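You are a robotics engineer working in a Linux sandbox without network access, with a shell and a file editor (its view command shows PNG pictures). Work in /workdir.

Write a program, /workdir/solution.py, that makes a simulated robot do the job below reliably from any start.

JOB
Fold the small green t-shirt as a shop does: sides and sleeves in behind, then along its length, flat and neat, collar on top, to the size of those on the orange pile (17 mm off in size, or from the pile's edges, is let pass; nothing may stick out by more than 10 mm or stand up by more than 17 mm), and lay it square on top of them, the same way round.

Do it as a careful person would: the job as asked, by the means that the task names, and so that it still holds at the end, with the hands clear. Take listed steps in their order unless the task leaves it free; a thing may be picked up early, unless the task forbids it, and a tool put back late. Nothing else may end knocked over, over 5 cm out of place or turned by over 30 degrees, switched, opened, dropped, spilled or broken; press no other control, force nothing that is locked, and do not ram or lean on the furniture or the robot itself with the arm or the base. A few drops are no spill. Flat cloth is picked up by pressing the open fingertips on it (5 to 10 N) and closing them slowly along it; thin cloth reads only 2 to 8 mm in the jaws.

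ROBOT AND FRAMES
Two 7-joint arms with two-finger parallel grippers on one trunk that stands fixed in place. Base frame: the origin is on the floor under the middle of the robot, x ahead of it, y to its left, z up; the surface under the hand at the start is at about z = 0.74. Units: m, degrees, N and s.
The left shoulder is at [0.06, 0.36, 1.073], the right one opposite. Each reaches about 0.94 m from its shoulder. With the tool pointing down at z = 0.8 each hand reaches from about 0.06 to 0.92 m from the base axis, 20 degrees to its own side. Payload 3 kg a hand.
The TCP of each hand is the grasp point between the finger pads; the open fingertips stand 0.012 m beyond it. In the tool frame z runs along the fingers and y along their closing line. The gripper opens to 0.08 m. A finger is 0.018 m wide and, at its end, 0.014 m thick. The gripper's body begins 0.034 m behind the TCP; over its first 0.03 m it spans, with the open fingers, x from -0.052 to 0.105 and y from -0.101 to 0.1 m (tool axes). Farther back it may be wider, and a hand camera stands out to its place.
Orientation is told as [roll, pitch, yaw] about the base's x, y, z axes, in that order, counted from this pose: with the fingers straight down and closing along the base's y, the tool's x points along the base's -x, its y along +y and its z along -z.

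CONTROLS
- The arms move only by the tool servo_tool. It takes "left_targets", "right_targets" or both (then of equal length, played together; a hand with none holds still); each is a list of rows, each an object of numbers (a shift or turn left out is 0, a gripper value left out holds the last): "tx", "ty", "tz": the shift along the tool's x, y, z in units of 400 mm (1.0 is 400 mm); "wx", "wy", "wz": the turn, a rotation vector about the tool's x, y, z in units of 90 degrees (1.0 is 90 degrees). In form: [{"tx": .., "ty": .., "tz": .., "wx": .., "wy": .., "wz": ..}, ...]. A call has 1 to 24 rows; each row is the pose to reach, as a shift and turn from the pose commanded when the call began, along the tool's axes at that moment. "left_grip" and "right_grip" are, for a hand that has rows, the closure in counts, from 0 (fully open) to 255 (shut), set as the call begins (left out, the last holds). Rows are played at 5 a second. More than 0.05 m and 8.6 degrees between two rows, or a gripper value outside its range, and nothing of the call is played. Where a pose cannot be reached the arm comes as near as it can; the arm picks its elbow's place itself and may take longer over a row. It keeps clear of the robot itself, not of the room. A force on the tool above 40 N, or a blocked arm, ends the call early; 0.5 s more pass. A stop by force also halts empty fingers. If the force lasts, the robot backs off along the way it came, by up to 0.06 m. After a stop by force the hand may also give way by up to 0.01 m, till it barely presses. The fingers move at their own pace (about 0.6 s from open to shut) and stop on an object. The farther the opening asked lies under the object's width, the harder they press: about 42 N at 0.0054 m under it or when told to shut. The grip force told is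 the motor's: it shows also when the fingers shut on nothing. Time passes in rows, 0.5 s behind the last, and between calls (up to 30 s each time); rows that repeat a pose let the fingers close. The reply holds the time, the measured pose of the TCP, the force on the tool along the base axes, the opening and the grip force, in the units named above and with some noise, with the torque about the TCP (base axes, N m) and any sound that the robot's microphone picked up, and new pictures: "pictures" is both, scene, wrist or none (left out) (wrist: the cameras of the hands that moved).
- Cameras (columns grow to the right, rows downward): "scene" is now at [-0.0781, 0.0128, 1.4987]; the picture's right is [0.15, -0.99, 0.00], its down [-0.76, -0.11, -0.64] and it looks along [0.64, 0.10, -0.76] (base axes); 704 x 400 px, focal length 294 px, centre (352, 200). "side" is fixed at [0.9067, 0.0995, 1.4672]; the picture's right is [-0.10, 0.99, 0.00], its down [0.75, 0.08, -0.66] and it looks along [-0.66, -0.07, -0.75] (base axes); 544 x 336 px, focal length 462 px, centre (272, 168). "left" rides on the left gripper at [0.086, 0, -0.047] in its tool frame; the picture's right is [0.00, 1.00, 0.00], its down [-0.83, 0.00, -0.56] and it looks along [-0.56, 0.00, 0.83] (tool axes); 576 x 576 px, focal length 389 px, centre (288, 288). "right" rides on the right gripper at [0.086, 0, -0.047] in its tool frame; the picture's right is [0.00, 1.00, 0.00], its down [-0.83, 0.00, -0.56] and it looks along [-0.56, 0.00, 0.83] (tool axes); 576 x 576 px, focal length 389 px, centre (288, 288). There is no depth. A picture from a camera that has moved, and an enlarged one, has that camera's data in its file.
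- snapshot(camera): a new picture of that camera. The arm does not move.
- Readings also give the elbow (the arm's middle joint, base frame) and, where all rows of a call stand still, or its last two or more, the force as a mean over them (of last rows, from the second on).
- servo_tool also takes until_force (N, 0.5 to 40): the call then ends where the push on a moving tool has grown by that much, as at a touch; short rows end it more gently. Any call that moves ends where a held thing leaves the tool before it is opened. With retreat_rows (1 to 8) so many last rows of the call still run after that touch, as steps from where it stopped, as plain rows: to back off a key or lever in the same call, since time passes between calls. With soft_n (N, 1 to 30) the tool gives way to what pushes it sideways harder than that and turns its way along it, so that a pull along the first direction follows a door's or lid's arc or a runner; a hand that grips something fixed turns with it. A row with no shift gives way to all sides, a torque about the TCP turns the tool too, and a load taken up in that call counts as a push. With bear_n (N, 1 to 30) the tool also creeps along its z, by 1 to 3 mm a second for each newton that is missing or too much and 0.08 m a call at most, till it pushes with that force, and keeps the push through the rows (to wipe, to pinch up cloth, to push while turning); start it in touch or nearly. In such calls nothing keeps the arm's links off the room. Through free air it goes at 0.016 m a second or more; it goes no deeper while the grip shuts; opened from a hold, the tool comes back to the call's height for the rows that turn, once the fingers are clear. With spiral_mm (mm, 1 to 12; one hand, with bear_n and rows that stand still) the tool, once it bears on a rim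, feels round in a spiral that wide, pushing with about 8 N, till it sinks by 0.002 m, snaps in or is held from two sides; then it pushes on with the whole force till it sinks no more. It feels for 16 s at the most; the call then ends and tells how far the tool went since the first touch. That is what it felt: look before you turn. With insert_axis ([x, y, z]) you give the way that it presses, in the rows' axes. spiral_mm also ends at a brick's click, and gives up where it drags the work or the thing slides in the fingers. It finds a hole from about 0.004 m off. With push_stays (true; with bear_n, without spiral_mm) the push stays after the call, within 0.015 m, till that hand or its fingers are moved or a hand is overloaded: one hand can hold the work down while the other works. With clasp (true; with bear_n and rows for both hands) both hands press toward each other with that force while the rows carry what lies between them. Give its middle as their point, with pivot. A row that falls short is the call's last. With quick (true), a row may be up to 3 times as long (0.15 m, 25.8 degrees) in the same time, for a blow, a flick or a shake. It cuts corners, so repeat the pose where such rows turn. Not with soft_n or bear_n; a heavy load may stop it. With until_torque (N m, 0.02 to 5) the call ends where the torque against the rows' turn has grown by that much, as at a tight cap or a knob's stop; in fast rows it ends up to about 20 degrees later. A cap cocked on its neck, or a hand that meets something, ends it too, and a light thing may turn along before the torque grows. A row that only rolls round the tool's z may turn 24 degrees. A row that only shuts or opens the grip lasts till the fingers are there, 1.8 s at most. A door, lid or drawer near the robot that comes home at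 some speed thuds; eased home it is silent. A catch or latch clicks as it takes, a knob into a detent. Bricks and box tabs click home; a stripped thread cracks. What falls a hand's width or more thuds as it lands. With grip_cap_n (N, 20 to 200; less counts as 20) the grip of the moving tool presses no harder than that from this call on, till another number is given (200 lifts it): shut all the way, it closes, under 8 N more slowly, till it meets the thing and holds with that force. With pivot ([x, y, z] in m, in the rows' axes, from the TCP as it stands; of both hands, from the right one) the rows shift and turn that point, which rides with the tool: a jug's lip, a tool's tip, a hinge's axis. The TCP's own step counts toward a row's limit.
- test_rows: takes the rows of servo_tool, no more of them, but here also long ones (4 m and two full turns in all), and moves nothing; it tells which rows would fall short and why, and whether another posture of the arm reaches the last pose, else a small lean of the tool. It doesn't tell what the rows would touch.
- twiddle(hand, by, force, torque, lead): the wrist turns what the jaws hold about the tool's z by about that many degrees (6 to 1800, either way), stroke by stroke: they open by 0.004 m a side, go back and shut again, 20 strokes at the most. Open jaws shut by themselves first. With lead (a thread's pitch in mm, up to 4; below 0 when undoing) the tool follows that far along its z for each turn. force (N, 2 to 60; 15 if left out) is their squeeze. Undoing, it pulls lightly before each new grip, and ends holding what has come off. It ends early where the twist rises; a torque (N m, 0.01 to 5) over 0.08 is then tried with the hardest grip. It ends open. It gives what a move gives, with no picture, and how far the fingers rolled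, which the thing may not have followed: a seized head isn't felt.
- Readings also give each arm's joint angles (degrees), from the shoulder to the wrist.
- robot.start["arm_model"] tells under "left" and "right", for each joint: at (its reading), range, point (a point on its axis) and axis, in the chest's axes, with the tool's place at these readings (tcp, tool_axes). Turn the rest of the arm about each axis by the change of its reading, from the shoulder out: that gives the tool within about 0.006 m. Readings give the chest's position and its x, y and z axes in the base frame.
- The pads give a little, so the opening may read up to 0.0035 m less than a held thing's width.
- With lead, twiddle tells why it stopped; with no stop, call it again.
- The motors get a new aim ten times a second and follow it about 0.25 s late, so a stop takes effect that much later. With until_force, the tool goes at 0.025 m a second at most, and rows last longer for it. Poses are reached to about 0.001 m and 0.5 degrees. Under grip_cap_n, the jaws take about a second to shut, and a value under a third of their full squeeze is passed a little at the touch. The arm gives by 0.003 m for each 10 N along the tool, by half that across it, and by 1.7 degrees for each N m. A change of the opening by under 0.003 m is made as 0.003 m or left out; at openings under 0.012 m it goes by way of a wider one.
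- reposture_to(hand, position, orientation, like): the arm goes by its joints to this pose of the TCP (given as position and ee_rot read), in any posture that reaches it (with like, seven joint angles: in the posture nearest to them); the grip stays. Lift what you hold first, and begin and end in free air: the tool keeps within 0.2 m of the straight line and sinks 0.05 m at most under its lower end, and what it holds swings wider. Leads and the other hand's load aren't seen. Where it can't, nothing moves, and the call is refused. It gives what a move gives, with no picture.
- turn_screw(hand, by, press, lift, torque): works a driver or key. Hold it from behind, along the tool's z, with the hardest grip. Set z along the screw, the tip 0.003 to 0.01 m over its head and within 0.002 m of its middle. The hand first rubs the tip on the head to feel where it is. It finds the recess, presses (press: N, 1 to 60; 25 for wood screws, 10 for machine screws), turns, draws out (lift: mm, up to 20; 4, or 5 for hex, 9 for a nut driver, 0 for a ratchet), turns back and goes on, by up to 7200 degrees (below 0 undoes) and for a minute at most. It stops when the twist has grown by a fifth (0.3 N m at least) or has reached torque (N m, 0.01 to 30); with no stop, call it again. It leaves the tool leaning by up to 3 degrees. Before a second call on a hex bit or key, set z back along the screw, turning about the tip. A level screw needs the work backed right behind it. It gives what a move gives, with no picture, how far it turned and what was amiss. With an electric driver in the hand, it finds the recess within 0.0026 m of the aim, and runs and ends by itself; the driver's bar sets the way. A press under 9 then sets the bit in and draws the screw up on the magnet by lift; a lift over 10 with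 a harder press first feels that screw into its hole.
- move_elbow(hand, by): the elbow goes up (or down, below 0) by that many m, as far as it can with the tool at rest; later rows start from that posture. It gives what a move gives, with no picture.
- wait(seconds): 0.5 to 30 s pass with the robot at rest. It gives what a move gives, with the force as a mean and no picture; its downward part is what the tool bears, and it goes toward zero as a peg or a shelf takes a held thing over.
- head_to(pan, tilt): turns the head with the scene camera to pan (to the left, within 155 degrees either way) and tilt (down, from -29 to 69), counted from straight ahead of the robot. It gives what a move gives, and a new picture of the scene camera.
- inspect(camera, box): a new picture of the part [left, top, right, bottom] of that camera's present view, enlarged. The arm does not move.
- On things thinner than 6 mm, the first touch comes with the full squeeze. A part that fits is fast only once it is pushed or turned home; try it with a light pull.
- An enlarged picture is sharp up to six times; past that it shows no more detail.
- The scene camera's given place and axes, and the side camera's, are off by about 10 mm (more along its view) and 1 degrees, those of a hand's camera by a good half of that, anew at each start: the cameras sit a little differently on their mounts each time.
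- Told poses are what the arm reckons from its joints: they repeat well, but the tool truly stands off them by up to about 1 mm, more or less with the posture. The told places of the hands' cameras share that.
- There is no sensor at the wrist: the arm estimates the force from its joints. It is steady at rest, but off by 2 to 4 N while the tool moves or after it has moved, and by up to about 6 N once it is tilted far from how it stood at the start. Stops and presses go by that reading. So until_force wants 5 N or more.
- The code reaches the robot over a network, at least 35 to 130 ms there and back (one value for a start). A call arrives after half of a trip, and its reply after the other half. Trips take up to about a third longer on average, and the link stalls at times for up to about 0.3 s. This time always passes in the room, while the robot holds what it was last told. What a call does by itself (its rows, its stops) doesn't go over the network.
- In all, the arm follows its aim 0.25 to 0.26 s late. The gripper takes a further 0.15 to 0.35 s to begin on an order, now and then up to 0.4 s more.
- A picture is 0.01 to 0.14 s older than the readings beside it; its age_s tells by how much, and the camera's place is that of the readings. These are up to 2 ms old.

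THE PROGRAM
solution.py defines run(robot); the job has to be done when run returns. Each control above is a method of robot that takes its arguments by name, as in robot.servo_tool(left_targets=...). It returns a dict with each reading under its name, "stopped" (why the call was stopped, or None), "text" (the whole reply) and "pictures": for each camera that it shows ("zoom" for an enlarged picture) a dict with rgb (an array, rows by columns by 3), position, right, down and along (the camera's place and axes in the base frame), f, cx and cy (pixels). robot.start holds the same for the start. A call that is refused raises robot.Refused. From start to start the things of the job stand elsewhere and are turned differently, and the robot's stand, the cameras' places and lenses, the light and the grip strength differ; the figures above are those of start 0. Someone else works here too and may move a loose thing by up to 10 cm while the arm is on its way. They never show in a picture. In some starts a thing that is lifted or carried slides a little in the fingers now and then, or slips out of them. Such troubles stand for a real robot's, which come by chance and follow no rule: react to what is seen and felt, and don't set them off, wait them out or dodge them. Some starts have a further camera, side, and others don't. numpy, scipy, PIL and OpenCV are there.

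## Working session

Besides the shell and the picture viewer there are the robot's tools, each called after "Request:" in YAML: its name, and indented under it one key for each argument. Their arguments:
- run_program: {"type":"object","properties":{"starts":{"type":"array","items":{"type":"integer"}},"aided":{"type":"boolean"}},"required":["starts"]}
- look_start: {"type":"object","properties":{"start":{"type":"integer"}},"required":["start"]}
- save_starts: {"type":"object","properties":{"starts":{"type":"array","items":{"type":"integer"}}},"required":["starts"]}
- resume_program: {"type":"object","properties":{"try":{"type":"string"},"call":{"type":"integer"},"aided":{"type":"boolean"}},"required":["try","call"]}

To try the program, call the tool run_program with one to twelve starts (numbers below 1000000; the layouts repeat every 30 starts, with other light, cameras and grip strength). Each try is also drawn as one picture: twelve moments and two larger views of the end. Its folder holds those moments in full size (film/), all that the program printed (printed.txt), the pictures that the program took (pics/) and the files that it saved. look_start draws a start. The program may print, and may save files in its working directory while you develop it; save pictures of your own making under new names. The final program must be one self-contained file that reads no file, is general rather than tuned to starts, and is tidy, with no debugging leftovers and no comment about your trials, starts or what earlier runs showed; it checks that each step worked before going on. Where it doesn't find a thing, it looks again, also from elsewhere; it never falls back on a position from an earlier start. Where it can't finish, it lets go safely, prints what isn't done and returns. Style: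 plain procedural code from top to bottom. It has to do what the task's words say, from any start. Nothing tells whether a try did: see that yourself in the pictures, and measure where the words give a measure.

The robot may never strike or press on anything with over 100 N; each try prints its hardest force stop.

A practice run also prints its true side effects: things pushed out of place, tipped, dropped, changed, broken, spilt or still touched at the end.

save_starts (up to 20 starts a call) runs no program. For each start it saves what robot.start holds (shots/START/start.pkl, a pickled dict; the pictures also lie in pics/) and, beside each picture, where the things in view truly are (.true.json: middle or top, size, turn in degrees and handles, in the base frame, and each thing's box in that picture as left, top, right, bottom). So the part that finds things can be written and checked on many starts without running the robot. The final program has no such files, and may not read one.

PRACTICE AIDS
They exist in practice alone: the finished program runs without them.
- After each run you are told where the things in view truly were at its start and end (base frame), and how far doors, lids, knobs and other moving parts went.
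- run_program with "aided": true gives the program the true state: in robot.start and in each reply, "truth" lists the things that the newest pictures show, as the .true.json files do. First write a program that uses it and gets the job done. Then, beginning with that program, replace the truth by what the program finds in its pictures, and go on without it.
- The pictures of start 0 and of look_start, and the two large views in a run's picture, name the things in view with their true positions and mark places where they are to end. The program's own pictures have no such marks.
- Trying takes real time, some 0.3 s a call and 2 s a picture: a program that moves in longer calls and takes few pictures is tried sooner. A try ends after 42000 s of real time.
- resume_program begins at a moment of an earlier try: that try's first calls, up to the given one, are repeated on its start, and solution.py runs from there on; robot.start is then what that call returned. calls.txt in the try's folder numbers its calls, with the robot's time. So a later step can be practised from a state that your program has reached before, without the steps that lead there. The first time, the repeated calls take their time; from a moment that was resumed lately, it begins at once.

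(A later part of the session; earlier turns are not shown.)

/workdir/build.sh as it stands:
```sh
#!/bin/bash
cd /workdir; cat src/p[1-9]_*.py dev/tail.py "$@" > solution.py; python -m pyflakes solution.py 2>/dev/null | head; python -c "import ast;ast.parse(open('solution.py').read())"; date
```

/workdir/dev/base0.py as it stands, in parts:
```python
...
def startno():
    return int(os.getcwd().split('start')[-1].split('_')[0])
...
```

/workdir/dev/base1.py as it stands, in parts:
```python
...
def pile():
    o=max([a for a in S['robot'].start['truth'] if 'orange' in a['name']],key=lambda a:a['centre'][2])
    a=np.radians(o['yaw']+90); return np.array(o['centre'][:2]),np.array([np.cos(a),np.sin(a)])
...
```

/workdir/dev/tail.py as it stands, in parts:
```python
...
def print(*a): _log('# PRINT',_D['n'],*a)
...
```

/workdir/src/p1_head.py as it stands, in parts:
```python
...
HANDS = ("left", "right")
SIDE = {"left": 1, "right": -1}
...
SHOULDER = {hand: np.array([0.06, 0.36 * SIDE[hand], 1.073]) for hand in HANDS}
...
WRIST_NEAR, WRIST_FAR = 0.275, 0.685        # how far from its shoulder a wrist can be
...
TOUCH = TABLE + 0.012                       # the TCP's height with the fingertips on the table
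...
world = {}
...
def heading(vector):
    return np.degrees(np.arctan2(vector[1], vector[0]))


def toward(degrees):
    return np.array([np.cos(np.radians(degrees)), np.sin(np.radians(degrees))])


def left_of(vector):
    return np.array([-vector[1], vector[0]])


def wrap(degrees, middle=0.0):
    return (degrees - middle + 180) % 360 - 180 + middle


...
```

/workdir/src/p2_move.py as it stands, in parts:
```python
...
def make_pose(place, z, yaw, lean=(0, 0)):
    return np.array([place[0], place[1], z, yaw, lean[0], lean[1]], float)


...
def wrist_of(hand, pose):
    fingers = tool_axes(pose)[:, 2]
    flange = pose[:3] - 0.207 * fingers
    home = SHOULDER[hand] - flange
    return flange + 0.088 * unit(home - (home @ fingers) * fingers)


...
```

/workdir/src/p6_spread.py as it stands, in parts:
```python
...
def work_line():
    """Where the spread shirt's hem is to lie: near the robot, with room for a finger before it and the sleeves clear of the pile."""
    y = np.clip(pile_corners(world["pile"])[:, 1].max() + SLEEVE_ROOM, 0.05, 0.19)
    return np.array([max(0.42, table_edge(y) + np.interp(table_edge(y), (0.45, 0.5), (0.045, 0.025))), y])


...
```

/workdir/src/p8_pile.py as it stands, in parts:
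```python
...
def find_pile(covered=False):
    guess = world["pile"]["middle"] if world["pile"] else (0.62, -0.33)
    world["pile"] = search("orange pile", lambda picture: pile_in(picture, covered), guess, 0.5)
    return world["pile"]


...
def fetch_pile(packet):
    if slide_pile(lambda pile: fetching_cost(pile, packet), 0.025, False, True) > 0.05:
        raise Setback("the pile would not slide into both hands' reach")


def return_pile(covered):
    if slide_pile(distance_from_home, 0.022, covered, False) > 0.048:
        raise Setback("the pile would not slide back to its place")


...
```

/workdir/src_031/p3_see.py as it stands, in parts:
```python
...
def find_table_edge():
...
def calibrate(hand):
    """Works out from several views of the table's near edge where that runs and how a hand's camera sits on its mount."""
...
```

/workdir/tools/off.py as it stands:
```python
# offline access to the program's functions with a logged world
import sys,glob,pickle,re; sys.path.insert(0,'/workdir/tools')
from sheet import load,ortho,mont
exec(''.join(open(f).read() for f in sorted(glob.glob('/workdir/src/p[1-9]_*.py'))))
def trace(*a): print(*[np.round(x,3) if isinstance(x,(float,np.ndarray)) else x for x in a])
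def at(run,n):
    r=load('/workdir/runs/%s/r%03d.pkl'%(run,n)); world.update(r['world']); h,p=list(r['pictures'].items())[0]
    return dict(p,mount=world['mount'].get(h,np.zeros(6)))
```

Request:
run_program:
  starts: [584,614,644,674,446,476,311,245,247,249,252,255]
  aided: true

```text
start 584: the program ran to its end; ended at 714 s after 376 calls; force stops 0; side effects: none; picture: runs/033_start584/film.png
truly, at the start (base frame, m): small green t-shirt middle [0.703, 0.078, 0.766], its own corners (two of the hem, then the upper outer ends) [[0.717, 0.064, 0.741], [0.709, 0.131, 0.741], [0.703, 0.173, 0.745], [0.734, -0.016, 0.741]], the middle of its top edge [0.749, 0.183, 0.741], 24% lying open; folded orange t-shirt middle [0.8, -0.365, 0.771], turned -104.0 degrees; folded orange t-shirt middle [0.81, -0.365, 0.75], turned -107.0 degrees
truly, at the end (base frame, m): small green t-shirt middle [0.77, 0.046, 0.745], its own corners (two of the hem, then the upper outer ends) [[0.543, -0.108, 0.749], [0.541, 0.191, 0.742], [0.865, 0.251, 0.741], [0.888, -0.163, 0.747]], the middle of its top edge [0.967, 0.047, 0.742], 92% lying open; folded orange t-shirt middle [0.823, -0.37, 0.771], turned -91.0 degrees; folded orange t-shirt middle [0.835, -0.368, 0.75], turned -93.0 degrees

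start 614: the program ran to its end; ended at 442 s after 224 calls; force stops 0; side effects: none; picture: runs/033_start614/film.png
truly, at the start (base frame, m): small green t-shirt middle [0.703, 0.078, 0.766], its own corners (two of the hem, then the upper outer ends) [[0.717, 0.064, 0.741], [0.709, 0.131, 0.741], [0.703, 0.173, 0.745], [0.734, -0.016, 0.741]], the middle of its top edge [0.749, 0.183, 0.741], 24% lying open; folded orange t-shirt middle [0.8, -0.365, 0.771], turned -104.0 degrees; folded orange t-shirt middle [0.81, -0.365, 0.75], turned -107.0 degrees
truly, at the end (base frame, m): small green t-shirt middle [0.826, -0.371, 0.794], its own corners (two of the hem, then the upper outer ends) [[0.925, -0.341, 0.794], [0.95, -0.403, 0.794], [0.831, -0.365, 0.791], [0.845, -0.4, 0.791]], the middle of its top edge [0.933, -0.381, 0.796], 26% lying open

start 644: the program ran to its end; ended at 448 s after 247 calls; force stops 0; side effects: tee pile was pushed out of place; picture: runs/033_start644/film.png
truly, at the start (base frame, m): small green t-shirt middle [0.703, 0.078, 0.766], its own corners (two of the hem, then the upper outer ends) [[0.717, 0.064, 0.741], [0.709, 0.131, 0.741], [0.703, 0.173, 0.745], [0.734, -0.016, 0.741]], the middle of its top edge [0.749, 0.183, 0.741], 24% lying open; folded orange t-shirt middle [0.8, -0.365, 0.771], turned -104.0 degrees; folded orange t-shirt middle [0.81, -0.365, 0.75], turned -107.0 degrees
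truly, at the end (base frame, m): small green t-shirt middle [0.649, 0.147, 0.753], its own corners (two of the hem, then the upper outer ends) [[0.551, 0.156, 0.744], [0.543, 0.162, 0.749], [0.658, 0.146, 0.758], [0.655, 0.153, 0.768]], the middle of its top edge [0.538, 0.131, 0.742], 25% lying open

start 674: the program ran to its end; ended at 577 s after 302 calls; force stops 0; side effects: none; picture: runs/033_start674/film.png
truly, at the start (base frame, m): small green t-shirt middle [0.703, 0.077, 0.766], its own corners (two of the hem, then the upper outer ends) [[0.717, 0.064, 0.741], [0.709, 0.13, 0.741], [0.703, 0.172, 0.745], [0.734, -0.016, 0.741]], the middle of its top edge [0.749, 0.183, 0.741], 24% lying open
truly, at the end (base frame, m): small green t-shirt middle [0.714, 0.187, 0.773], its own corners (two of the hem, then the upper outer ends) [[0.68, 0.161, 0.744], [0.689, 0.255, 0.742], [0.765, 0.144, 0.743], [0.731, 0.181, 0.77]], the middle of its top edge [0.749, 0.237, 0.752], 17% lying open

start 446: the program ran to its end; ended at 446 s after 238 calls; force stops 0; side effects: none; picture: runs/033_start446/film.png
truly, at the start (base frame, m): small green t-shirt middle [0.702, -0.003, 0.766], its own corners (two of the hem, then the upper outer ends) [[0.721, -0.007, 0.741], [0.679, 0.046, 0.741], [0.653, 0.078, 0.745], [0.778, -0.066, 0.741]], the middle of its top edge [0.686, 0.111, 0.741], 24% lying open; folded orange t-shirt middle [0.713, -0.23, 0.771], turned -110.0 degrees; folded orange t-shirt middle [0.723, -0.227, 0.75], turned -113.0 degrees
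truly, at the end (base frame, m): small green t-shirt middle [0.709, -0.237, 0.796], its own corners (two of the hem, then the upper outer ends) [[0.773, -0.239, 0.793], [0.772, -0.281, 0.787], [0.764, -0.202, 0.801], [0.709, -0.273, 0.794]], the middle of its top edge [0.826, -0.253, 0.783], 27% lying open

start 476: the program ran to its end; ended at 423 s after 220 calls; force stops 0; side effects: none; picture: runs/033_start476/film.png
truly, at the start (base frame, m): small green t-shirt middle [0.702, -0.003, 0.766], its own corners (two of the hem, then the upper outer ends) [[0.721, -0.007, 0.741], [0.679, 0.046, 0.741], [0.653, 0.078, 0.745], [0.778, -0.066, 0.741]], the middle of its top edge [0.686, 0.111, 0.741], 24% lying open; folded orange t-shirt middle [0.713, -0.23, 0.771], turned -110.0 degrees; folded orange t-shirt middle [0.723, -0.227, 0.75], turned -113.0 degrees
truly, at the end (base frame, m): small green t-shirt middle [0.709, -0.234, 0.794], its own corners (two of the hem, then the upper outer ends) [[0.783, -0.213, 0.783], [0.787, -0.273, 0.784], [0.728, -0.198, 0.795], [0.73, -0.271, 0.791]], the middle of its top edge [0.83, -0.272, 0.783], 29% lying open

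start 311: the program ran to its end; ended at 374 s after 204 calls; force stops 0; side effects: none; picture: runs/033_start311/film.png
truly, at the start (base frame, m): small green t-shirt middle [0.633, 0.043, 0.766], its own corners (two of the hem, then the upper outer ends) [[0.65, 0.036, 0.741], [0.618, 0.094, 0.741], [0.597, 0.131, 0.745], [0.697, -0.032, 0.741]], the middle of its top edge [0.636, 0.158, 0.741], 24% lying open; folded orange t-shirt middle [0.622, -0.247, 0.771], turned -94.0 degrees; folded orange t-shirt middle [0.632, -0.248, 0.75], turned -96.0 degrees
truly, at the end (base frame, m): small green t-shirt middle [0.608, -0.244, 0.796], its own corners (two of the hem, then the upper outer ends) [[0.676, -0.243, 0.786], [0.673, -0.295, 0.783], [0.649, -0.231, 0.804], [0.649, -0.222, 0.812]], the middle of its top edge [0.722, -0.256, 0.783], 28% lying open; folded orange t-shirt middle [0.622, -0.247, 0.771], turned -94.0 degrees

start 245: the program ran to its end; ended at 375 s after 204 calls; force stops 0; side effects: none; picture: runs/033_start245/film.png
truly, at the start (base frame, m): small green t-shirt middle [0.644, 0.123, 0.766], its own corners (two of the hem, then the upper outer ends) [[0.662, 0.12, 0.741], [0.619, 0.171, 0.741], [0.592, 0.203, 0.745], [0.721, 0.062, 0.741]], the middle of its top edge [0.624, 0.237, 0.741], 24% lying open; folded orange t-shirt middle [0.595, -0.357, 0.771], turned -114.0 degrees; folded orange t-shirt middle [0.604, -0.352, 0.75], turned -116.0 degrees
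truly, at the end (base frame, m): small green t-shirt middle [0.583, -0.35, 0.795], its own corners (two of the hem, then the upper outer ends) [[0.66, -0.364, 0.785], [0.63, -0.41, 0.783], [0.634, -0.324, 0.802], [0.593, -0.397, 0.799]], the middle of its top edge [0.676, -0.422, 0.783], 27% lying open; folded orange t-shirt middle [0.596, -0.358, 0.771], turned -117.0 degrees; folded orange t-shirt middle [0.605, -0.354, 0.75], turned -119.0 degrees

start 247: the program ran to its end; ended at 682 s after 345 calls; force stops 0; side effects: none; picture: runs/033_start247/film.png
truly, at the start (base frame, m): small green t-shirt middle [0.638, -0.092, 0.766], its own corners (two of the hem, then the upper outer ends) [[0.655, -0.1, 0.741], [0.626, -0.04, 0.741], [0.608, -0.002, 0.745], [0.697, -0.171, 0.741]], the middle of its top edge [0.648, 0.023, 0.741], 24% lying open; folded orange t-shirt middle [0.599, -0.43, 0.771], turned -77.0 degrees; folded orange t-shirt middle [0.609, -0.417, 0.75], turned -80.0 degrees
truly, at the end (base frame, m): small green t-shirt middle [0.62, 0.062, 0.745], its own corners (two of the hem, then the upper outer ends) [[0.411, -0.083, 0.742], [0.404, 0.196, 0.746], [0.719, 0.292, 0.743], [0.696, -0.137, 0.741]], the middle of its top edge [0.804, 0.056, 0.742], 89% lying open; folded orange t-shirt middle [0.607, -0.416, 0.75], turned -80.0 degrees; folded orange t-shirt middle [0.596, -0.429, 0.771], turned -78.0 degrees

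start 249: the program ran to its end; ended at 434 s after 225 calls; force stops 0; side effects: none; picture: runs/033_start249/film.png
truly, at the start (base frame, m): small green t-shirt middle [0.701, -0.05, 0.766], its own corners (two of the hem, then the upper outer ends) [[0.72, -0.05, 0.741], [0.669, -0.007, 0.741], [0.637, 0.02, 0.745], [0.787, -0.098, 0.741]], the middle of its top edge [0.663, 0.059, 0.741], 24% lying open; folded orange t-shirt middle [0.653, -0.337, 0.771], turned -105.0 degrees; folded orange t-shirt middle [0.662, -0.337, 0.75], turned -108.0 degrees
truly, at the end (base frame, m): small green t-shirt middle [0.64, -0.342, 0.796], its own corners (two of the hem, then the upper outer ends) [[0.709, -0.342, 0.783], [0.709, -0.384, 0.786], [0.687, -0.324, 0.802], [0.651, -0.393, 0.795]], the middle of its top edge [0.755, -0.389, 0.783], 27% lying open; folded orange t-shirt middle [0.653, -0.342, 0.771], turned -105.0 degrees; folded orange t-shirt middle [0.664, -0.342, 0.75], turned -107.0 degrees

start 252: the program ran to its end; ended at 370 s after 197 calls; force stops 0; side effects: none; picture: runs/033_start252/film.png
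truly, at the start (base frame, m): small green t-shirt middle [0.511, 0.076, 0.766], its own corners (two of the hem, then the upper outer ends) [[0.525, 0.063, 0.741], [0.514, 0.129, 0.741], [0.507, 0.17, 0.745], [0.545, -0.017, 0.741]], the middle of its top edge [0.552, 0.183, 0.741], 24% lying open; folded orange t-shirt middle [0.583, -0.32, 0.771], turned -70.0 degrees; folded orange t-shirt middle [0.592, -0.311, 0.75], turned -73.0 degrees
truly, at the end (base frame, m): small green t-shirt middle [0.592, -0.316, 0.794], its own corners (two of the hem, then the upper outer ends) [[0.541, -0.383, 0.783], [0.496, -0.299, 0.792], [0.585, -0.379, 0.803], [0.543, -0.285, 0.792]], the middle of its top edge [0.474, -0.355, 0.782], 28% lying open; folded orange t-shirt middle [0.583, -0.32, 0.771], turned -70.0 degrees; folded orange t-shirt middle [0.592, -0.311, 0.75], turned -73.0 degrees

start 255: the program ran to its end; ended at 362 s after 201 calls; force stops 0; side effects: none; picture: runs/033_start255/film.png
truly, at the start (base frame, m): small green t-shirt middle [0.657, 0.094, 0.766], its own corners (two of the hem, then the upper outer ends) [[0.676, 0.095, 0.741], [0.621, 0.133, 0.741], [0.587, 0.157, 0.745], [0.748, 0.054, 0.741]], the middle of its top edge [0.609, 0.198, 0.741], 24% lying open; folded orange t-shirt middle [0.549, -0.253, 0.771], turned -81.0 degrees; folded orange t-shirt middle [0.56, -0.242, 0.75], turned -84.0 degrees
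truly, at the end (base frame, m): small green t-shirt middle [0.534, -0.251, 0.795], its own corners (two of the hem, then the upper outer ends) [[0.598, -0.209, 0.786], [0.602, -0.259, 0.787], [0.565, -0.203, 0.801], [0.564, -0.297, 0.801]], the middle of its top edge [0.655, -0.24, 0.783], 27% lying open; folded orange t-shirt middle [0.549, -0.254, 0.771], turned -81.0 degrees; folded orange t-shirt middle [0.56, -0.242, 0.75], turned -84.0 degrees
```

```bash
cd /workdir && python tools/att.py '033_*' | cut -c1-420; for s in 644 674; do grep -E "^# ([0-9]+ (pile|push)|PRINT|EXC)" runs/033_start$s/log.txt | cut -c1-200; done; python tools/alllaid.py /tmp/a.png '033_*' 200 10 strip,first,laid
```

```text
245:
   A1@32 -ehbb strip[168,170,168,160,141] p[213,172] p[214,173] > p[215,173] p[224,192] p[228,188] ends[[3,-1],[4,-2]] LAID@187[4,0,6] z32 > p[228,189]
247:
   A1@32 -esFhb strip[179,177,175,174,160] p[216,187] p[217,188] > p[218,189] p[228,203] p[231,202] ends[[0,8],[15,-1]] LAID@193[15,13,8] z32 <193 GIVEUP is off the pile's size or edges by 15 mm.> >
   A2@223 -FeFshFthbb EXC
249:
   A1@32 -eshbb strip[170,170,168,161,150] p[214,174] p[216,175] > p[216,175] p[226,184] p[233,183] ends[[-1,8],[9,-3]] LAID@208[9,0,8] z36 > p[233,184]
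252:
   A1@32 -esFhbb strip[175,177,172,161,146] p[215,178] p[214,178] p[233,188] p[235,186] ends[[1,10],[-2,2]] LAID@188[12,2,12] z35 p[235,186]
255:
   A1@34 -esFhbb strip[171,172,167,167,145] p[213,174] p[213,174] p[213,174] p[225,183] p[229,182] ends[[1,4],[-3,-1]] LAID@192[4,0,6] z38 p[229,182]
311:
   A1@32 -eshb strip[184,178,174,157,141] p[210,193] p[211,188] p[211,188] p[224,202] p[228,202] ends[[4,2],[8,5]] LAID@195[13,0,6] z35 p[227,204]
446:
   A1@34 -eshhbb strip[171,171,169,164,149] p[215,175] p[216,178] > p[216,178] p[225,181] p[230,180] ends[[1,4],[-2,-3]] LAID@221[5,0,8] z35 > p[230,180]
476:
   A1@34 -esFhbb strip[172,174,169,162,148] p[215,177] p[215,178] > p[216,177] p[232,190] p[236,191] ends[[3,7],[0,4]] LAID@203[11,0,6] z32 > p[236,192]
584:
   A1@34 -eshbhb <156 The left elbow stays as it is: it found no way there; nothing moved> strip[150,162,170,161,141] p[208,189] p[208,190] > p[208,190] p[223,192] p[228,192] ends[[-5,7],[10,-4]] LAID@245[10,10,7] z34 <245 GIVEUP sticks out by 10 mm.> >
   A2@277 -FeFshFt EXC
614:
   A1@34 -eshbbb strip[163,171,166,153,137] p[215,177] p[214,178] > p[214,178] p[222,193] p[222,192] ends[[-4,1],[9,0]] LAID@208[9,6,7] z31 > <219 Not done: the pile would not slide back to its place.>
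644:
   A1@34 -eshbbb strip[166,174,175,150,144] p[213,188] p[213,190] > <180 GIVEUP the pile would not slide into both hands' reach.> > <198 GIVEUP the pile would not slide back to its place.> <209 GIVEUP the pile would not slide back to its place.> <220 GIVEUP the pile would not slide back to its place.> <231 GIVEUP the pile would not slide back to its place.> <236 Not done: is not folded and on the pile.> <242 Not done
674:
   A1@34 -eshbb strip[173,177,165,153,145] p[209,189] p[209,190] > p[209,190] p[243,203] p[232,211] ends[[22,7],[3,10]] LAID@221[29,0,10] z45 <221 GIVEUP is off the pile's size or edges by 29 mm.> > <253 GIVEUP the pile would not slide back to its place.> <264 GIVEUP the pile would not slide back to its place.> <275 GIVEUP the pile would not slide back to its place.> <286 GIVEUP the pile would not slide back to its p
# 32 pile [0.7952,-0.3621] -14.92 [0.2246,0.1858] [0.0121,0.0173,0.0165,0.0161] True
# 34 pile [0.7983,-0.3626] -14.22 [0.226,0.1864] [0.0119,0.0207,0.0171,0.0153] True
# 171 pile [0.798,-0.3618] -15.44 [0.225,0.187] [0.0111,0.0186,0.0177,0.0169] True
# 171 push right 90 [0.7816,-0.1466] 24.16 0.0365
# 173 pile [0.7984,-0.3636] -14.49 [0.2243,0.1898] [0.012,0.019,0.0187,0.0165] True
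# 180 pile [0.7881,-0.1414] 22.02 [0.2264,0.1864] [0.0158,0.0119,0.0201,0.0199] True
# PRINT 180 This attempt is given up: the pile would not slide into both hands' reach.
# 189 pile [0.7886,-0.1417] 22.56 [0.2269,0.1863] [0.0147,0.013,0.0213,0.0195] True
# 189 push right -90 [0.8233,-0.3669] -5.041 0.0293
# 191 pile [0.7886,-0.1437] 23.27 [0.2261,0.1865] [0.0136,0.0141,0.0214,0.0181] True
# 198 pile [0.847,-0.3596] 9.447 [0.2263,0.202] [0.0241,0.0112,0.0197,0.0166] True
# PRINT 198 This attempt is given up: the pile would not slide back to its place.
# 209 pile [0.8477,-0.3604] 9.475 [0.2274,0.2025] [0.0255,0.0116,0.0211,0.0165] True
# PRINT 209 This attempt is given up: the pile would not slide back to its place.
# 220 pile [0.8474,-0.3597] 8.967 [0.2269,0.203] [0.0256,0.0114,0.0203,0.017] True
# PRINT 220 This attempt is given up: the pile would not slide back to its place.
# 231 pile [0.8477,-0.3603] 8.823 [0.2272,0.2034] [0.0254,0.0111,0.0199,0.0171] True
# PRINT 231 This attempt is given up: the pile would not slide back to its place.
# PRINT 236 Not done: the shirt is not folded and on the pile.
# 242 pile [0.848,-0.3597] 10.04 [0.2281,0.2013] [0.0253,0.0112,0.0221,0.0166] True
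# PRINT 242 Not done: the pile would not slide back to its place.
# 32 pile [0.7965,-0.3629] -14.72 [0.2246,0.1862] [0.0164,0.017,0.0163,0.0156] True
# 34 pile [0.7996,-0.3627] -14.75 [0.2259,0.1877] [0.0119,0.0193,0.0172,0.0162] True
# 164 pile [0.7989,-0.3628] -14.39 [0.2262,0.1865] [0.0117,0.0202,0.0172,0.0153] True
# 164 push right 90 [0.7785,-0.148] 25.21 0.0261
# 166 pile [0.7996,-0.3629] -14.72 [0.2249,0.1894] [0.0114,0.0185,0.0193,0.0169] True
# 173 pile [0.7819,-0.1471] 26.4 [0.2274,0.1862] [0.0144,0.0139,0.0224,0.0193] True
# PRINT 221 This attempt is given up: the shirt is off the pile's size or edges by 29 mm.
# 244 pile [0.782,-0.1478] 26.32 [0.227,0.186] [0.0147,0.0127,0.022,0.0191] True
# 244 push right -90 [0.8223,-0.3713] -5.877 0.0281
# 246 pile [0.7819,-0.15] 25.2 [0.2257,0.1893] [0.0149,0.0136,0.0203,0.0179] True
# 253 pile [0.8397,-0.3702] 5.251 [0.2244,0.1962] [0.0218,0.0127,0.0184,0.0161] True
# PRINT 253 This attempt is given up: the pile would not slide back to its place.
# 264 pile [0.8417,-0.3719] 6.637 [0.2271,0.1957] [0.0219,0.013,0.0218,0.0161] True
# PRINT 264 This attempt is given up: the pile would not slide back to its place.
# 275 pile [0.8408,-0.3684] 4.809 [0.2251,0.1975] [0.0224,0.012,0.0181,0.0169] True
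# PRINT 275 This attempt is given up: the pile would not slide back to its place.
# 286 pile [0.8403,-0.3697] 4.836 [0.2256,0.1973] [0.0225,0.0116,0.0184,0.017] True
# PRINT 286 This attempt is given up: the pile would not slide back to its place.
# PRINT 291 Not done: the shirt is not folded and on the pile.
# 297 pile [0.8409,-0.371] 5.659 [0.2262,0.1968] [0.0226,0.0126,0.0199,0.0165] True
# PRINT 297 Not done: the pile would not slide back to its place.
11
```

View /tmp/a.png

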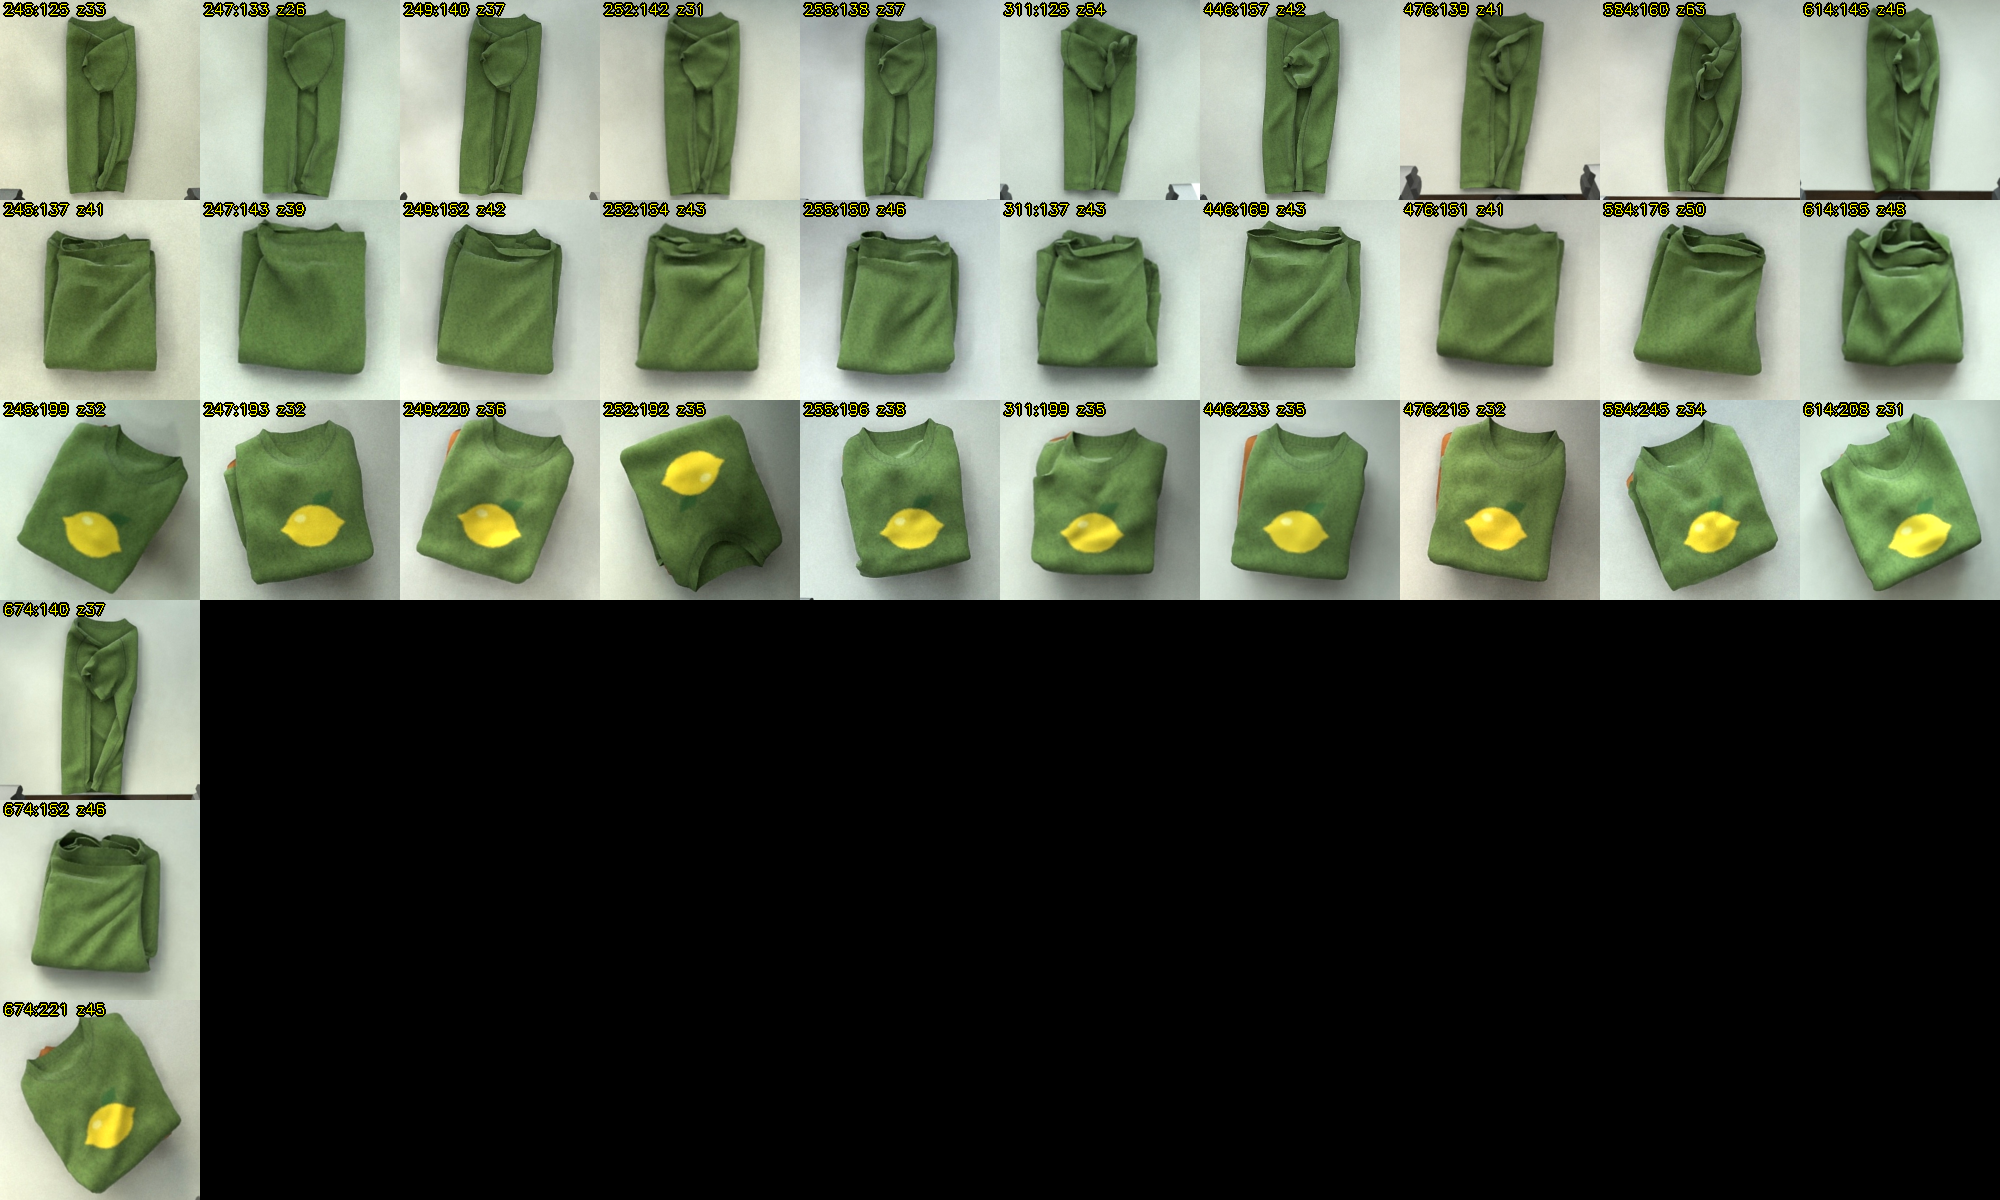

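```bash
cd /workdir && timeout 300 python tools/drift.py '033_*' | sed 's/hd.*hemmid[-0-9]*//' | head -13; cat tools/fetchsim.py; cat > tools/pushes.py <<'E'
import re,glob,sys,numpy as np
for D in sorted(sum([glob.glob('/workdir/runs/'+q) for q in sys.argv[1].split(',')],[])):
    log=open(D+'/log.txt').read()
    for m in re.finditer(r'# \d+ pile (\S+) (\S+) [^\n]*\n# (\d+) push (\w+) (\S+) (\S+) (\S+) (.*?)find_pile[^\n]*\n(?:    [^\n]*\n)*# \d+ pile (\S+) (\S+) (\S+)',log,re.S):
        a,b,c=[np.array(eval(m[k])) for k in (1,6,9)]; w=lambda x:(x+180)%360-180
        q=re.findall(r' push<\S+ .*?%s:(\[\S*?\])(\[\S*?\]) F\S+ w(\S+)'%m[4][0],m[8])
        L=np.linalg.norm(b-a)
        print(D.split('/')[-1],'L%d'%(int(D.split('start')[1])%30),m[4],m[5],'len%.2f bend%.0f got%.0f err%s w%s size%s'%(L,w(float(m[7])-float(m[2]))/L,w(float(m[10])-float(m[2]))/L,((c-b)*1e3).round(),q[-1][2] if q else '',m[11]),'ret' if 'return_pile' in m[8] else '')
E
python tools/pushes.py '030_*,031_*,033_*' | grep ret
```

```text
rot-6.1 033_249:152 L9 pull23  neckdrift[-7 -3] hemland-7 size[214 174]
rot-6.0 033_674:152 L14 pull108  neckdrift[-22   7] hemland-3 size[209 189]
rot-5.1 033_476:151 L26 pull73  neckdrift[-3 -1] hemland4 size[215 177]
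rot-5.1 033_446:169 L26 pull112  neckdrift[-20   3] hemland-18 size[215 175]
rot-4.4 033_644:159 L14 pull117  neckdrift[-1  2] hemland1 size[213 188]
rot-3.3 033_614:155 L14 pull102  neckdrift[-1  9] hemland3 size[215 177]
rot-2.9 033_245:137 L5 pull12  neckdrift[-5  0] hemland0 size[213 172]
rot-2.9 033_252:154 L12 pull20  neckdrift[-10  -3] hemland-6 size[215 178]
rot-2.6 033_584:176 L14 pull106  neckdrift[ 9 -6] hemland-18 size[208 189]
rot-1.8 033_255:150 L15 pull31  neckdrift[-10  -1] hemland1 size[213 174]
rot-0.3 033_311:137 L11 pull80  neckdrift[-6  1] hemland6 size[210 193]
rot0.2 033_247:143 L7 pull12  neckdrift[0 1] hemland-19 size[216 187]
rot 4 [ 1.81 -0.25] 7.5 8.4
import sys,json,time; sys.path.insert(0,'/workdir/tools')
exec(open('/workdir/tools/off.py').read())
edges={}
for d in glob.glob('/workdir/runs/0[12]*_start*'):
    try: m=re.findall(r'survey \w+ \d+ (\[\S*\])',open(d+'/log.txt').read())
    except: continue
    if m: edges[int(d.split('start')[1])%30]=eval(m[-1])[6]
rng=np.random.default_rng(int(sys.argv[1]) if len(sys.argv)>1 else 0); J=float(sys.argv[2]) if len(sys.argv)>2 else 0
for k in range(30):
    t=[t for t in json.load(open('/workdir/shots/%d/pics/000_scene.true.json'%k))['things'] if 'orange' in t['name']]; t=max(t,key=lambda t:t['centre'][2])
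    world['edge']=(edges.get(k,t['centre'][0]-0.25),0)
    pile=dict(middle=np.array(t['centre'][:2])+J*toward(rng.uniform(0,360)),way=toward(t['yaw']+90),size=np.array([0.2255,0.187])); world['pile']=world['home']=pile
    y = max(work_line()[1], np.clip(world["pile"]["middle"][0] - 0.64, 0.11, 0.15))
    packet={'points':np.array([[0.5,y-0.095]])}
    o='%2d e%.2f (%.2f,%.2f,%3.0f) wl%s y%.2f c%.3f'%(k,world['edge'][0],*pile['middle'],heading(pile['way']),work_line().round(2),y,fetching_cost(pile,packet))
    t0=time.time()
    for cost,und in((lambda p:fetching_cost(p,packet),True),(distance_from_home,False)):
        for i in range(6):
            plan=cost(pile)>0.025 and plan_push(pile,cost,und)
            if not plan: break
            pile=plan[2][-1]; pile=dict(pile,middle=pile['middle']+rng.normal(0,0.005,2),way=toward(heading(pile['way'])+np.sign(plan[1])*2+rng.normal(0,1.5)))
            o+=' %s%d>(%.2f,%.2f,%.0f)'%(plan[0][0],plan[1],*pile['middle'],heading(pile['way']))
        o+=' c%.3f |'%cost(pile)
    print(o,'%.1fs'%(time.time()-t0))
030_start296 L26 right -90 len0.13 bend-202 got-135 err[8. 1.] w0.0799 size[0.2356,0.2105] ret
030_start301 L1 right -90 len0.10 bend-140 got-107 err[ 2. -6.] w0.0799 size[0.236,0.181] ret
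030_start326 L26 left -90 len0.12 bend-141 got-104 err[ -1. -10.] w0.08 size[0.2402,0.2038] ret
030_start332 L2 right -90 len0.20 bend-226 got-223 err[ 2. -0.] w0.08 size[0.2414,0.1955] ret
030_start344 L14 right -90 len0.22 bend-142 got-59 err[24. 18.] w0.08 size[0.2278,0.2201] ret
030_start356 L26 right -90 len0.13 bend-222 got-124 err[5. 2.] w0.08 size[0.2354,0.2097] ret
031_start243 L3 right -90 len0.07 bend-80 got-149 err[-9. -7.] w0.0799 size[0.2336,0.1943] ret
031_start246 L6 right -90 len0.19 bend-225 got-236 err[ 4. -9.] w0.08 size[0.2402,0.1884] ret
031_start250 L10 right -90 len0.13 bend-181 got-196 err[ 0. -3.] w0.0799 size[0.2239,0.1869] ret
031_start250 L10 right -90 len0.14 bend-161 got-187 err[-6. -2.] w0.0799 size[0.2407,0.2015] ret
031_start259 L19 right -90 len0.16 bend-203 got-242 err[ -9. -11.] w0.08 size[0.2339,0.2027] ret
031_start386 L26 right -90 len0.13 bend-202 got-92 err[14. -1.] w0.0448 size[0.2266,0.1995] ret
031_start416 L26 left -90 len0.12 bend-161 got-144 err[-3. -6.] w0.0447 size[0.2351,0.1962] ret
031_start524 L14 right -90 len0.21 bend-162 got-100 err[21.  2.] w0.0448 size[0.2244,0.1982] ret
031_start554 L14 right -90 len0.23 bend-121 got-105 err[ 6. -7.] w0.0448 size[0.2455,0.1992] ret
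033_start245 L5 right -90 len0.12 bend-222 got-237 err[-4. -7.] w0.0799 size[0.2387,0.199] ret
033_start247 L7 right -90 len0.08 bend-40 got-60 err[ 1. -2.] w0.0799 size[0.2236,0.1863] ret
033_start249 L9 right -90 len0.11 bend-221 got-241 err[ -1. -12.] w0.0797 size[0.2417,0.1977] ret
033_start446 L26 right -90 len0.13 bend-222 got-110 err[11. -6.] w0.0449 size[0.2352,0.1974] ret
033_start476 L26 right -90 len0.14 bend-223 got-129 err[12. -5.] w0.0451 size[0.2472,0.2054] ret
033_start584 L14 right -90 len0.23 bend-142 got-107 err[10.  0.] w0.045 size[0.227,0.1859] ret
033_start614 L14 right -90 len0.22 bend-142 got-96 err[ 17. -10.] w0.0447 size[0.2332,0.2032] ret
033_start644 L14 right -90 len0.23 bend-121 got-58 err[24.  7.] w0.0451 size[0.2263,0.202] ret
033_start674 L14 right -90 len0.23 bend-142 got-93 err[17.  1.] w0.0449 size[0.2244,0.1962] ret
```

```bash
cd /workdir && cat > dev/x11.py <<'E'
VAR={0:(0.8,0,0),1:(0.5,100,0),2:(0.35,100,170),3:(0.55,0,200)}
def variant(): return VAR[(startno()//30)%4]
def pushing_pose(hand, pile, side, gap=0.0):
    a,b,c=variant()
    inward = toward(heading(pile["way"]) + side)
    half = pile["size"][int(side % 180 != 0)] / 2
    pose = make_pose(pile["middle"] - (half + 0.011 + gap) * inward, TOUCH + 0.005, wrap(heading(inward) + 180, -25 * SIDE[hand]), 30 * inward)
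    arm = wrist_of(hand, pose) - SHOULDER[hand]
    lack = np.clip(np.linalg.norm(arm) - WRIST_FAR - 0.008, 0, 0.03)
    away = np.sign(arm[:2] @ left_of(inward)) * left_of(inward)
    return pose + lack * np.r_[-a * away, 0.0003 * b, 0, b * away - c * inward]
def experiment(robot):
    world.update(robot=robot, reading=robot.start, pile=None, touched=False, yaw=dict.fromkeys(HANDS, 0.0), mount={hand: np.zeros(6) for hand in HANDS})
    find_table_edge(); calibrate('right'); world['home']=find_pile()
    y = max(work_line()[1], np.clip(world["pile"]["middle"][0] - 0.64, 0.11, 0.15))
    packet={'points':np.array([[0.5,y-0.095]])}
    for k in range(3):
        for f in (lambda:fetch_pile(packet),lambda:return_pile(False)):
            try: f()
            except Setback as e: print(e)
E
cat > /tmp/fs.py <<'E'
import sys
s=open('/workdir/tools/fetchsim.py').read().replace('for k in range(30):','for V,k in [(v,k) for v in range(4) for k in (14,26)]:').replace("edges={}","exec(open('/workdir/dev/x11.py').read())\ndef startno(): return 30*V\nedges={}")
exec(s)
E
python /tmp/fs.py; ./build.sh dev/x11.py
```

```text
14 e0.52 (0.80,-0.36,-14) wl[0.54 0.05] y0.15 c0.255 c0.255 | c0.000 | 0.9s
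26 e0.42 (0.71,-0.23,-20) wl[0.46 0.17] y0.17 c0.118 r90>(0.73,-0.10,5) c0.019 | l-90>(0.73,-0.21,-8) c0.032 | 0.7s
14 e0.52 (0.80,-0.36,-14) wl[0.54 0.05] y0.15 c0.255 r90>(0.78,-0.17,24) c0.041 | r-90>(0.80,-0.37,-12) c0.006 | 0.9s
26 e0.42 (0.71,-0.23,-20) wl[0.46 0.17] y0.17 c0.118 r90>(0.73,-0.10,6) c0.011 | l-90>(0.73,-0.22,-11) c0.023 | 0.4s
14 e0.52 (0.80,-0.36,-14) wl[0.54 0.05] y0.15 c0.255 r90>(0.78,-0.15,26) c0.032 | r-90>(0.82,-0.36,-6) c0.024 | 0.9s
26 e0.42 (0.71,-0.23,-20) wl[0.46 0.17] y0.17 c0.118 r90>(0.73,-0.10,5) c0.010 | l-90>(0.73,-0.21,-10) r-90>(0.72,-0.23,-15) c0.011 | 0.6s
14 e0.52 (0.80,-0.36,-14) wl[0.54 0.05] y0.15 c0.255 c0.255 | c0.000 | 0.9s
26 e0.42 (0.71,-0.23,-20) wl[0.46 0.17] y0.17 c0.118 r90>(0.74,-0.10,7) l-90>(0.74,-0.12,10) c0.019 | r-90>(0.75,-0.23,-16) c0.035 | 0.9s
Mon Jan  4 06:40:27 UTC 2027
```

```bash
cd /workdir && ls && wc -l src/*.py && cat build.sh && cat dev/x11.py
```

```text
build.sh
dev
pics
runs
shots
solution.py
src
src_020
src_024
src_025
src_026
src_027
src_030
src_031
start0
tools
view
  106 src/p1_head.py
  186 src/p2_move.py
  186 src/p3_see.py
   66 src/p4_fit.py
  147 src/p5_grip.py
  245 src/p6_spread.py
  134 src/p7_fold.py
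  231 src/p8_pile.py
   76 src/p9_main.py
 1377 total
#!/bin/bash
cd /workdir; cat src/p[1-9]_*.py dev/tail.py "$@" > solution.py; python -m pyflakes solution.py 2>/dev/null | head; python -c "import ast;ast.parse(open('solution.py').read())"; date
VAR={0:(0.8,0,0),1:(0.5,100,0),2:(0.35,100,170),3:(0.55,0,200)}
def variant(): return VAR[(startno()//30)%4]
def pushing_pose(hand, pile, side, gap=0.0):
    a,b,c=variant()
    inward = toward(heading(pile["way"]) + side)
    half = pile["size"][int(side % 180 != 0)] / 2
    pose = make_pose(pile["middle"] - (half + 0.011 + gap) * inward, TOUCH + 0.005, wrap(heading(inward) + 180, -25 * SIDE[hand]), 30 * inward)
    arm = wrist_of(hand, pose) - SHOULDER[hand]
    lack = np.clip(np.linalg.norm(arm) - WRIST_FAR - 0.008, 0, 0.03)
    away = np.sign(arm[:2] @ left_of(inward)) * left_of(inward)
    return pose + lack * np.r_[-a * away, 0.0003 * b, 0, b * away - c * inward]
def experiment(robot):
    world.update(robot=robot, reading=robot.start, pile=None, touched=False, yaw=dict.fromkeys(HANDS, 0.0), mount={hand: np.zeros(6) for hand in HANDS})
    find_table_edge(); calibrate('right'); world['home']=find_pile()
    y = max(work_line()[1], np.clip(world["pile"]["middle"][0] - 0.64, 0.11, 0.15))
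    packet={'points':np.array([[0.5,y-0.095]])}
    for k in range(3):
        for f in (lambda:fetch_pile(packet),lambda:return_pile(False)):
            try: f()
            except Setback as e: print(e)
```

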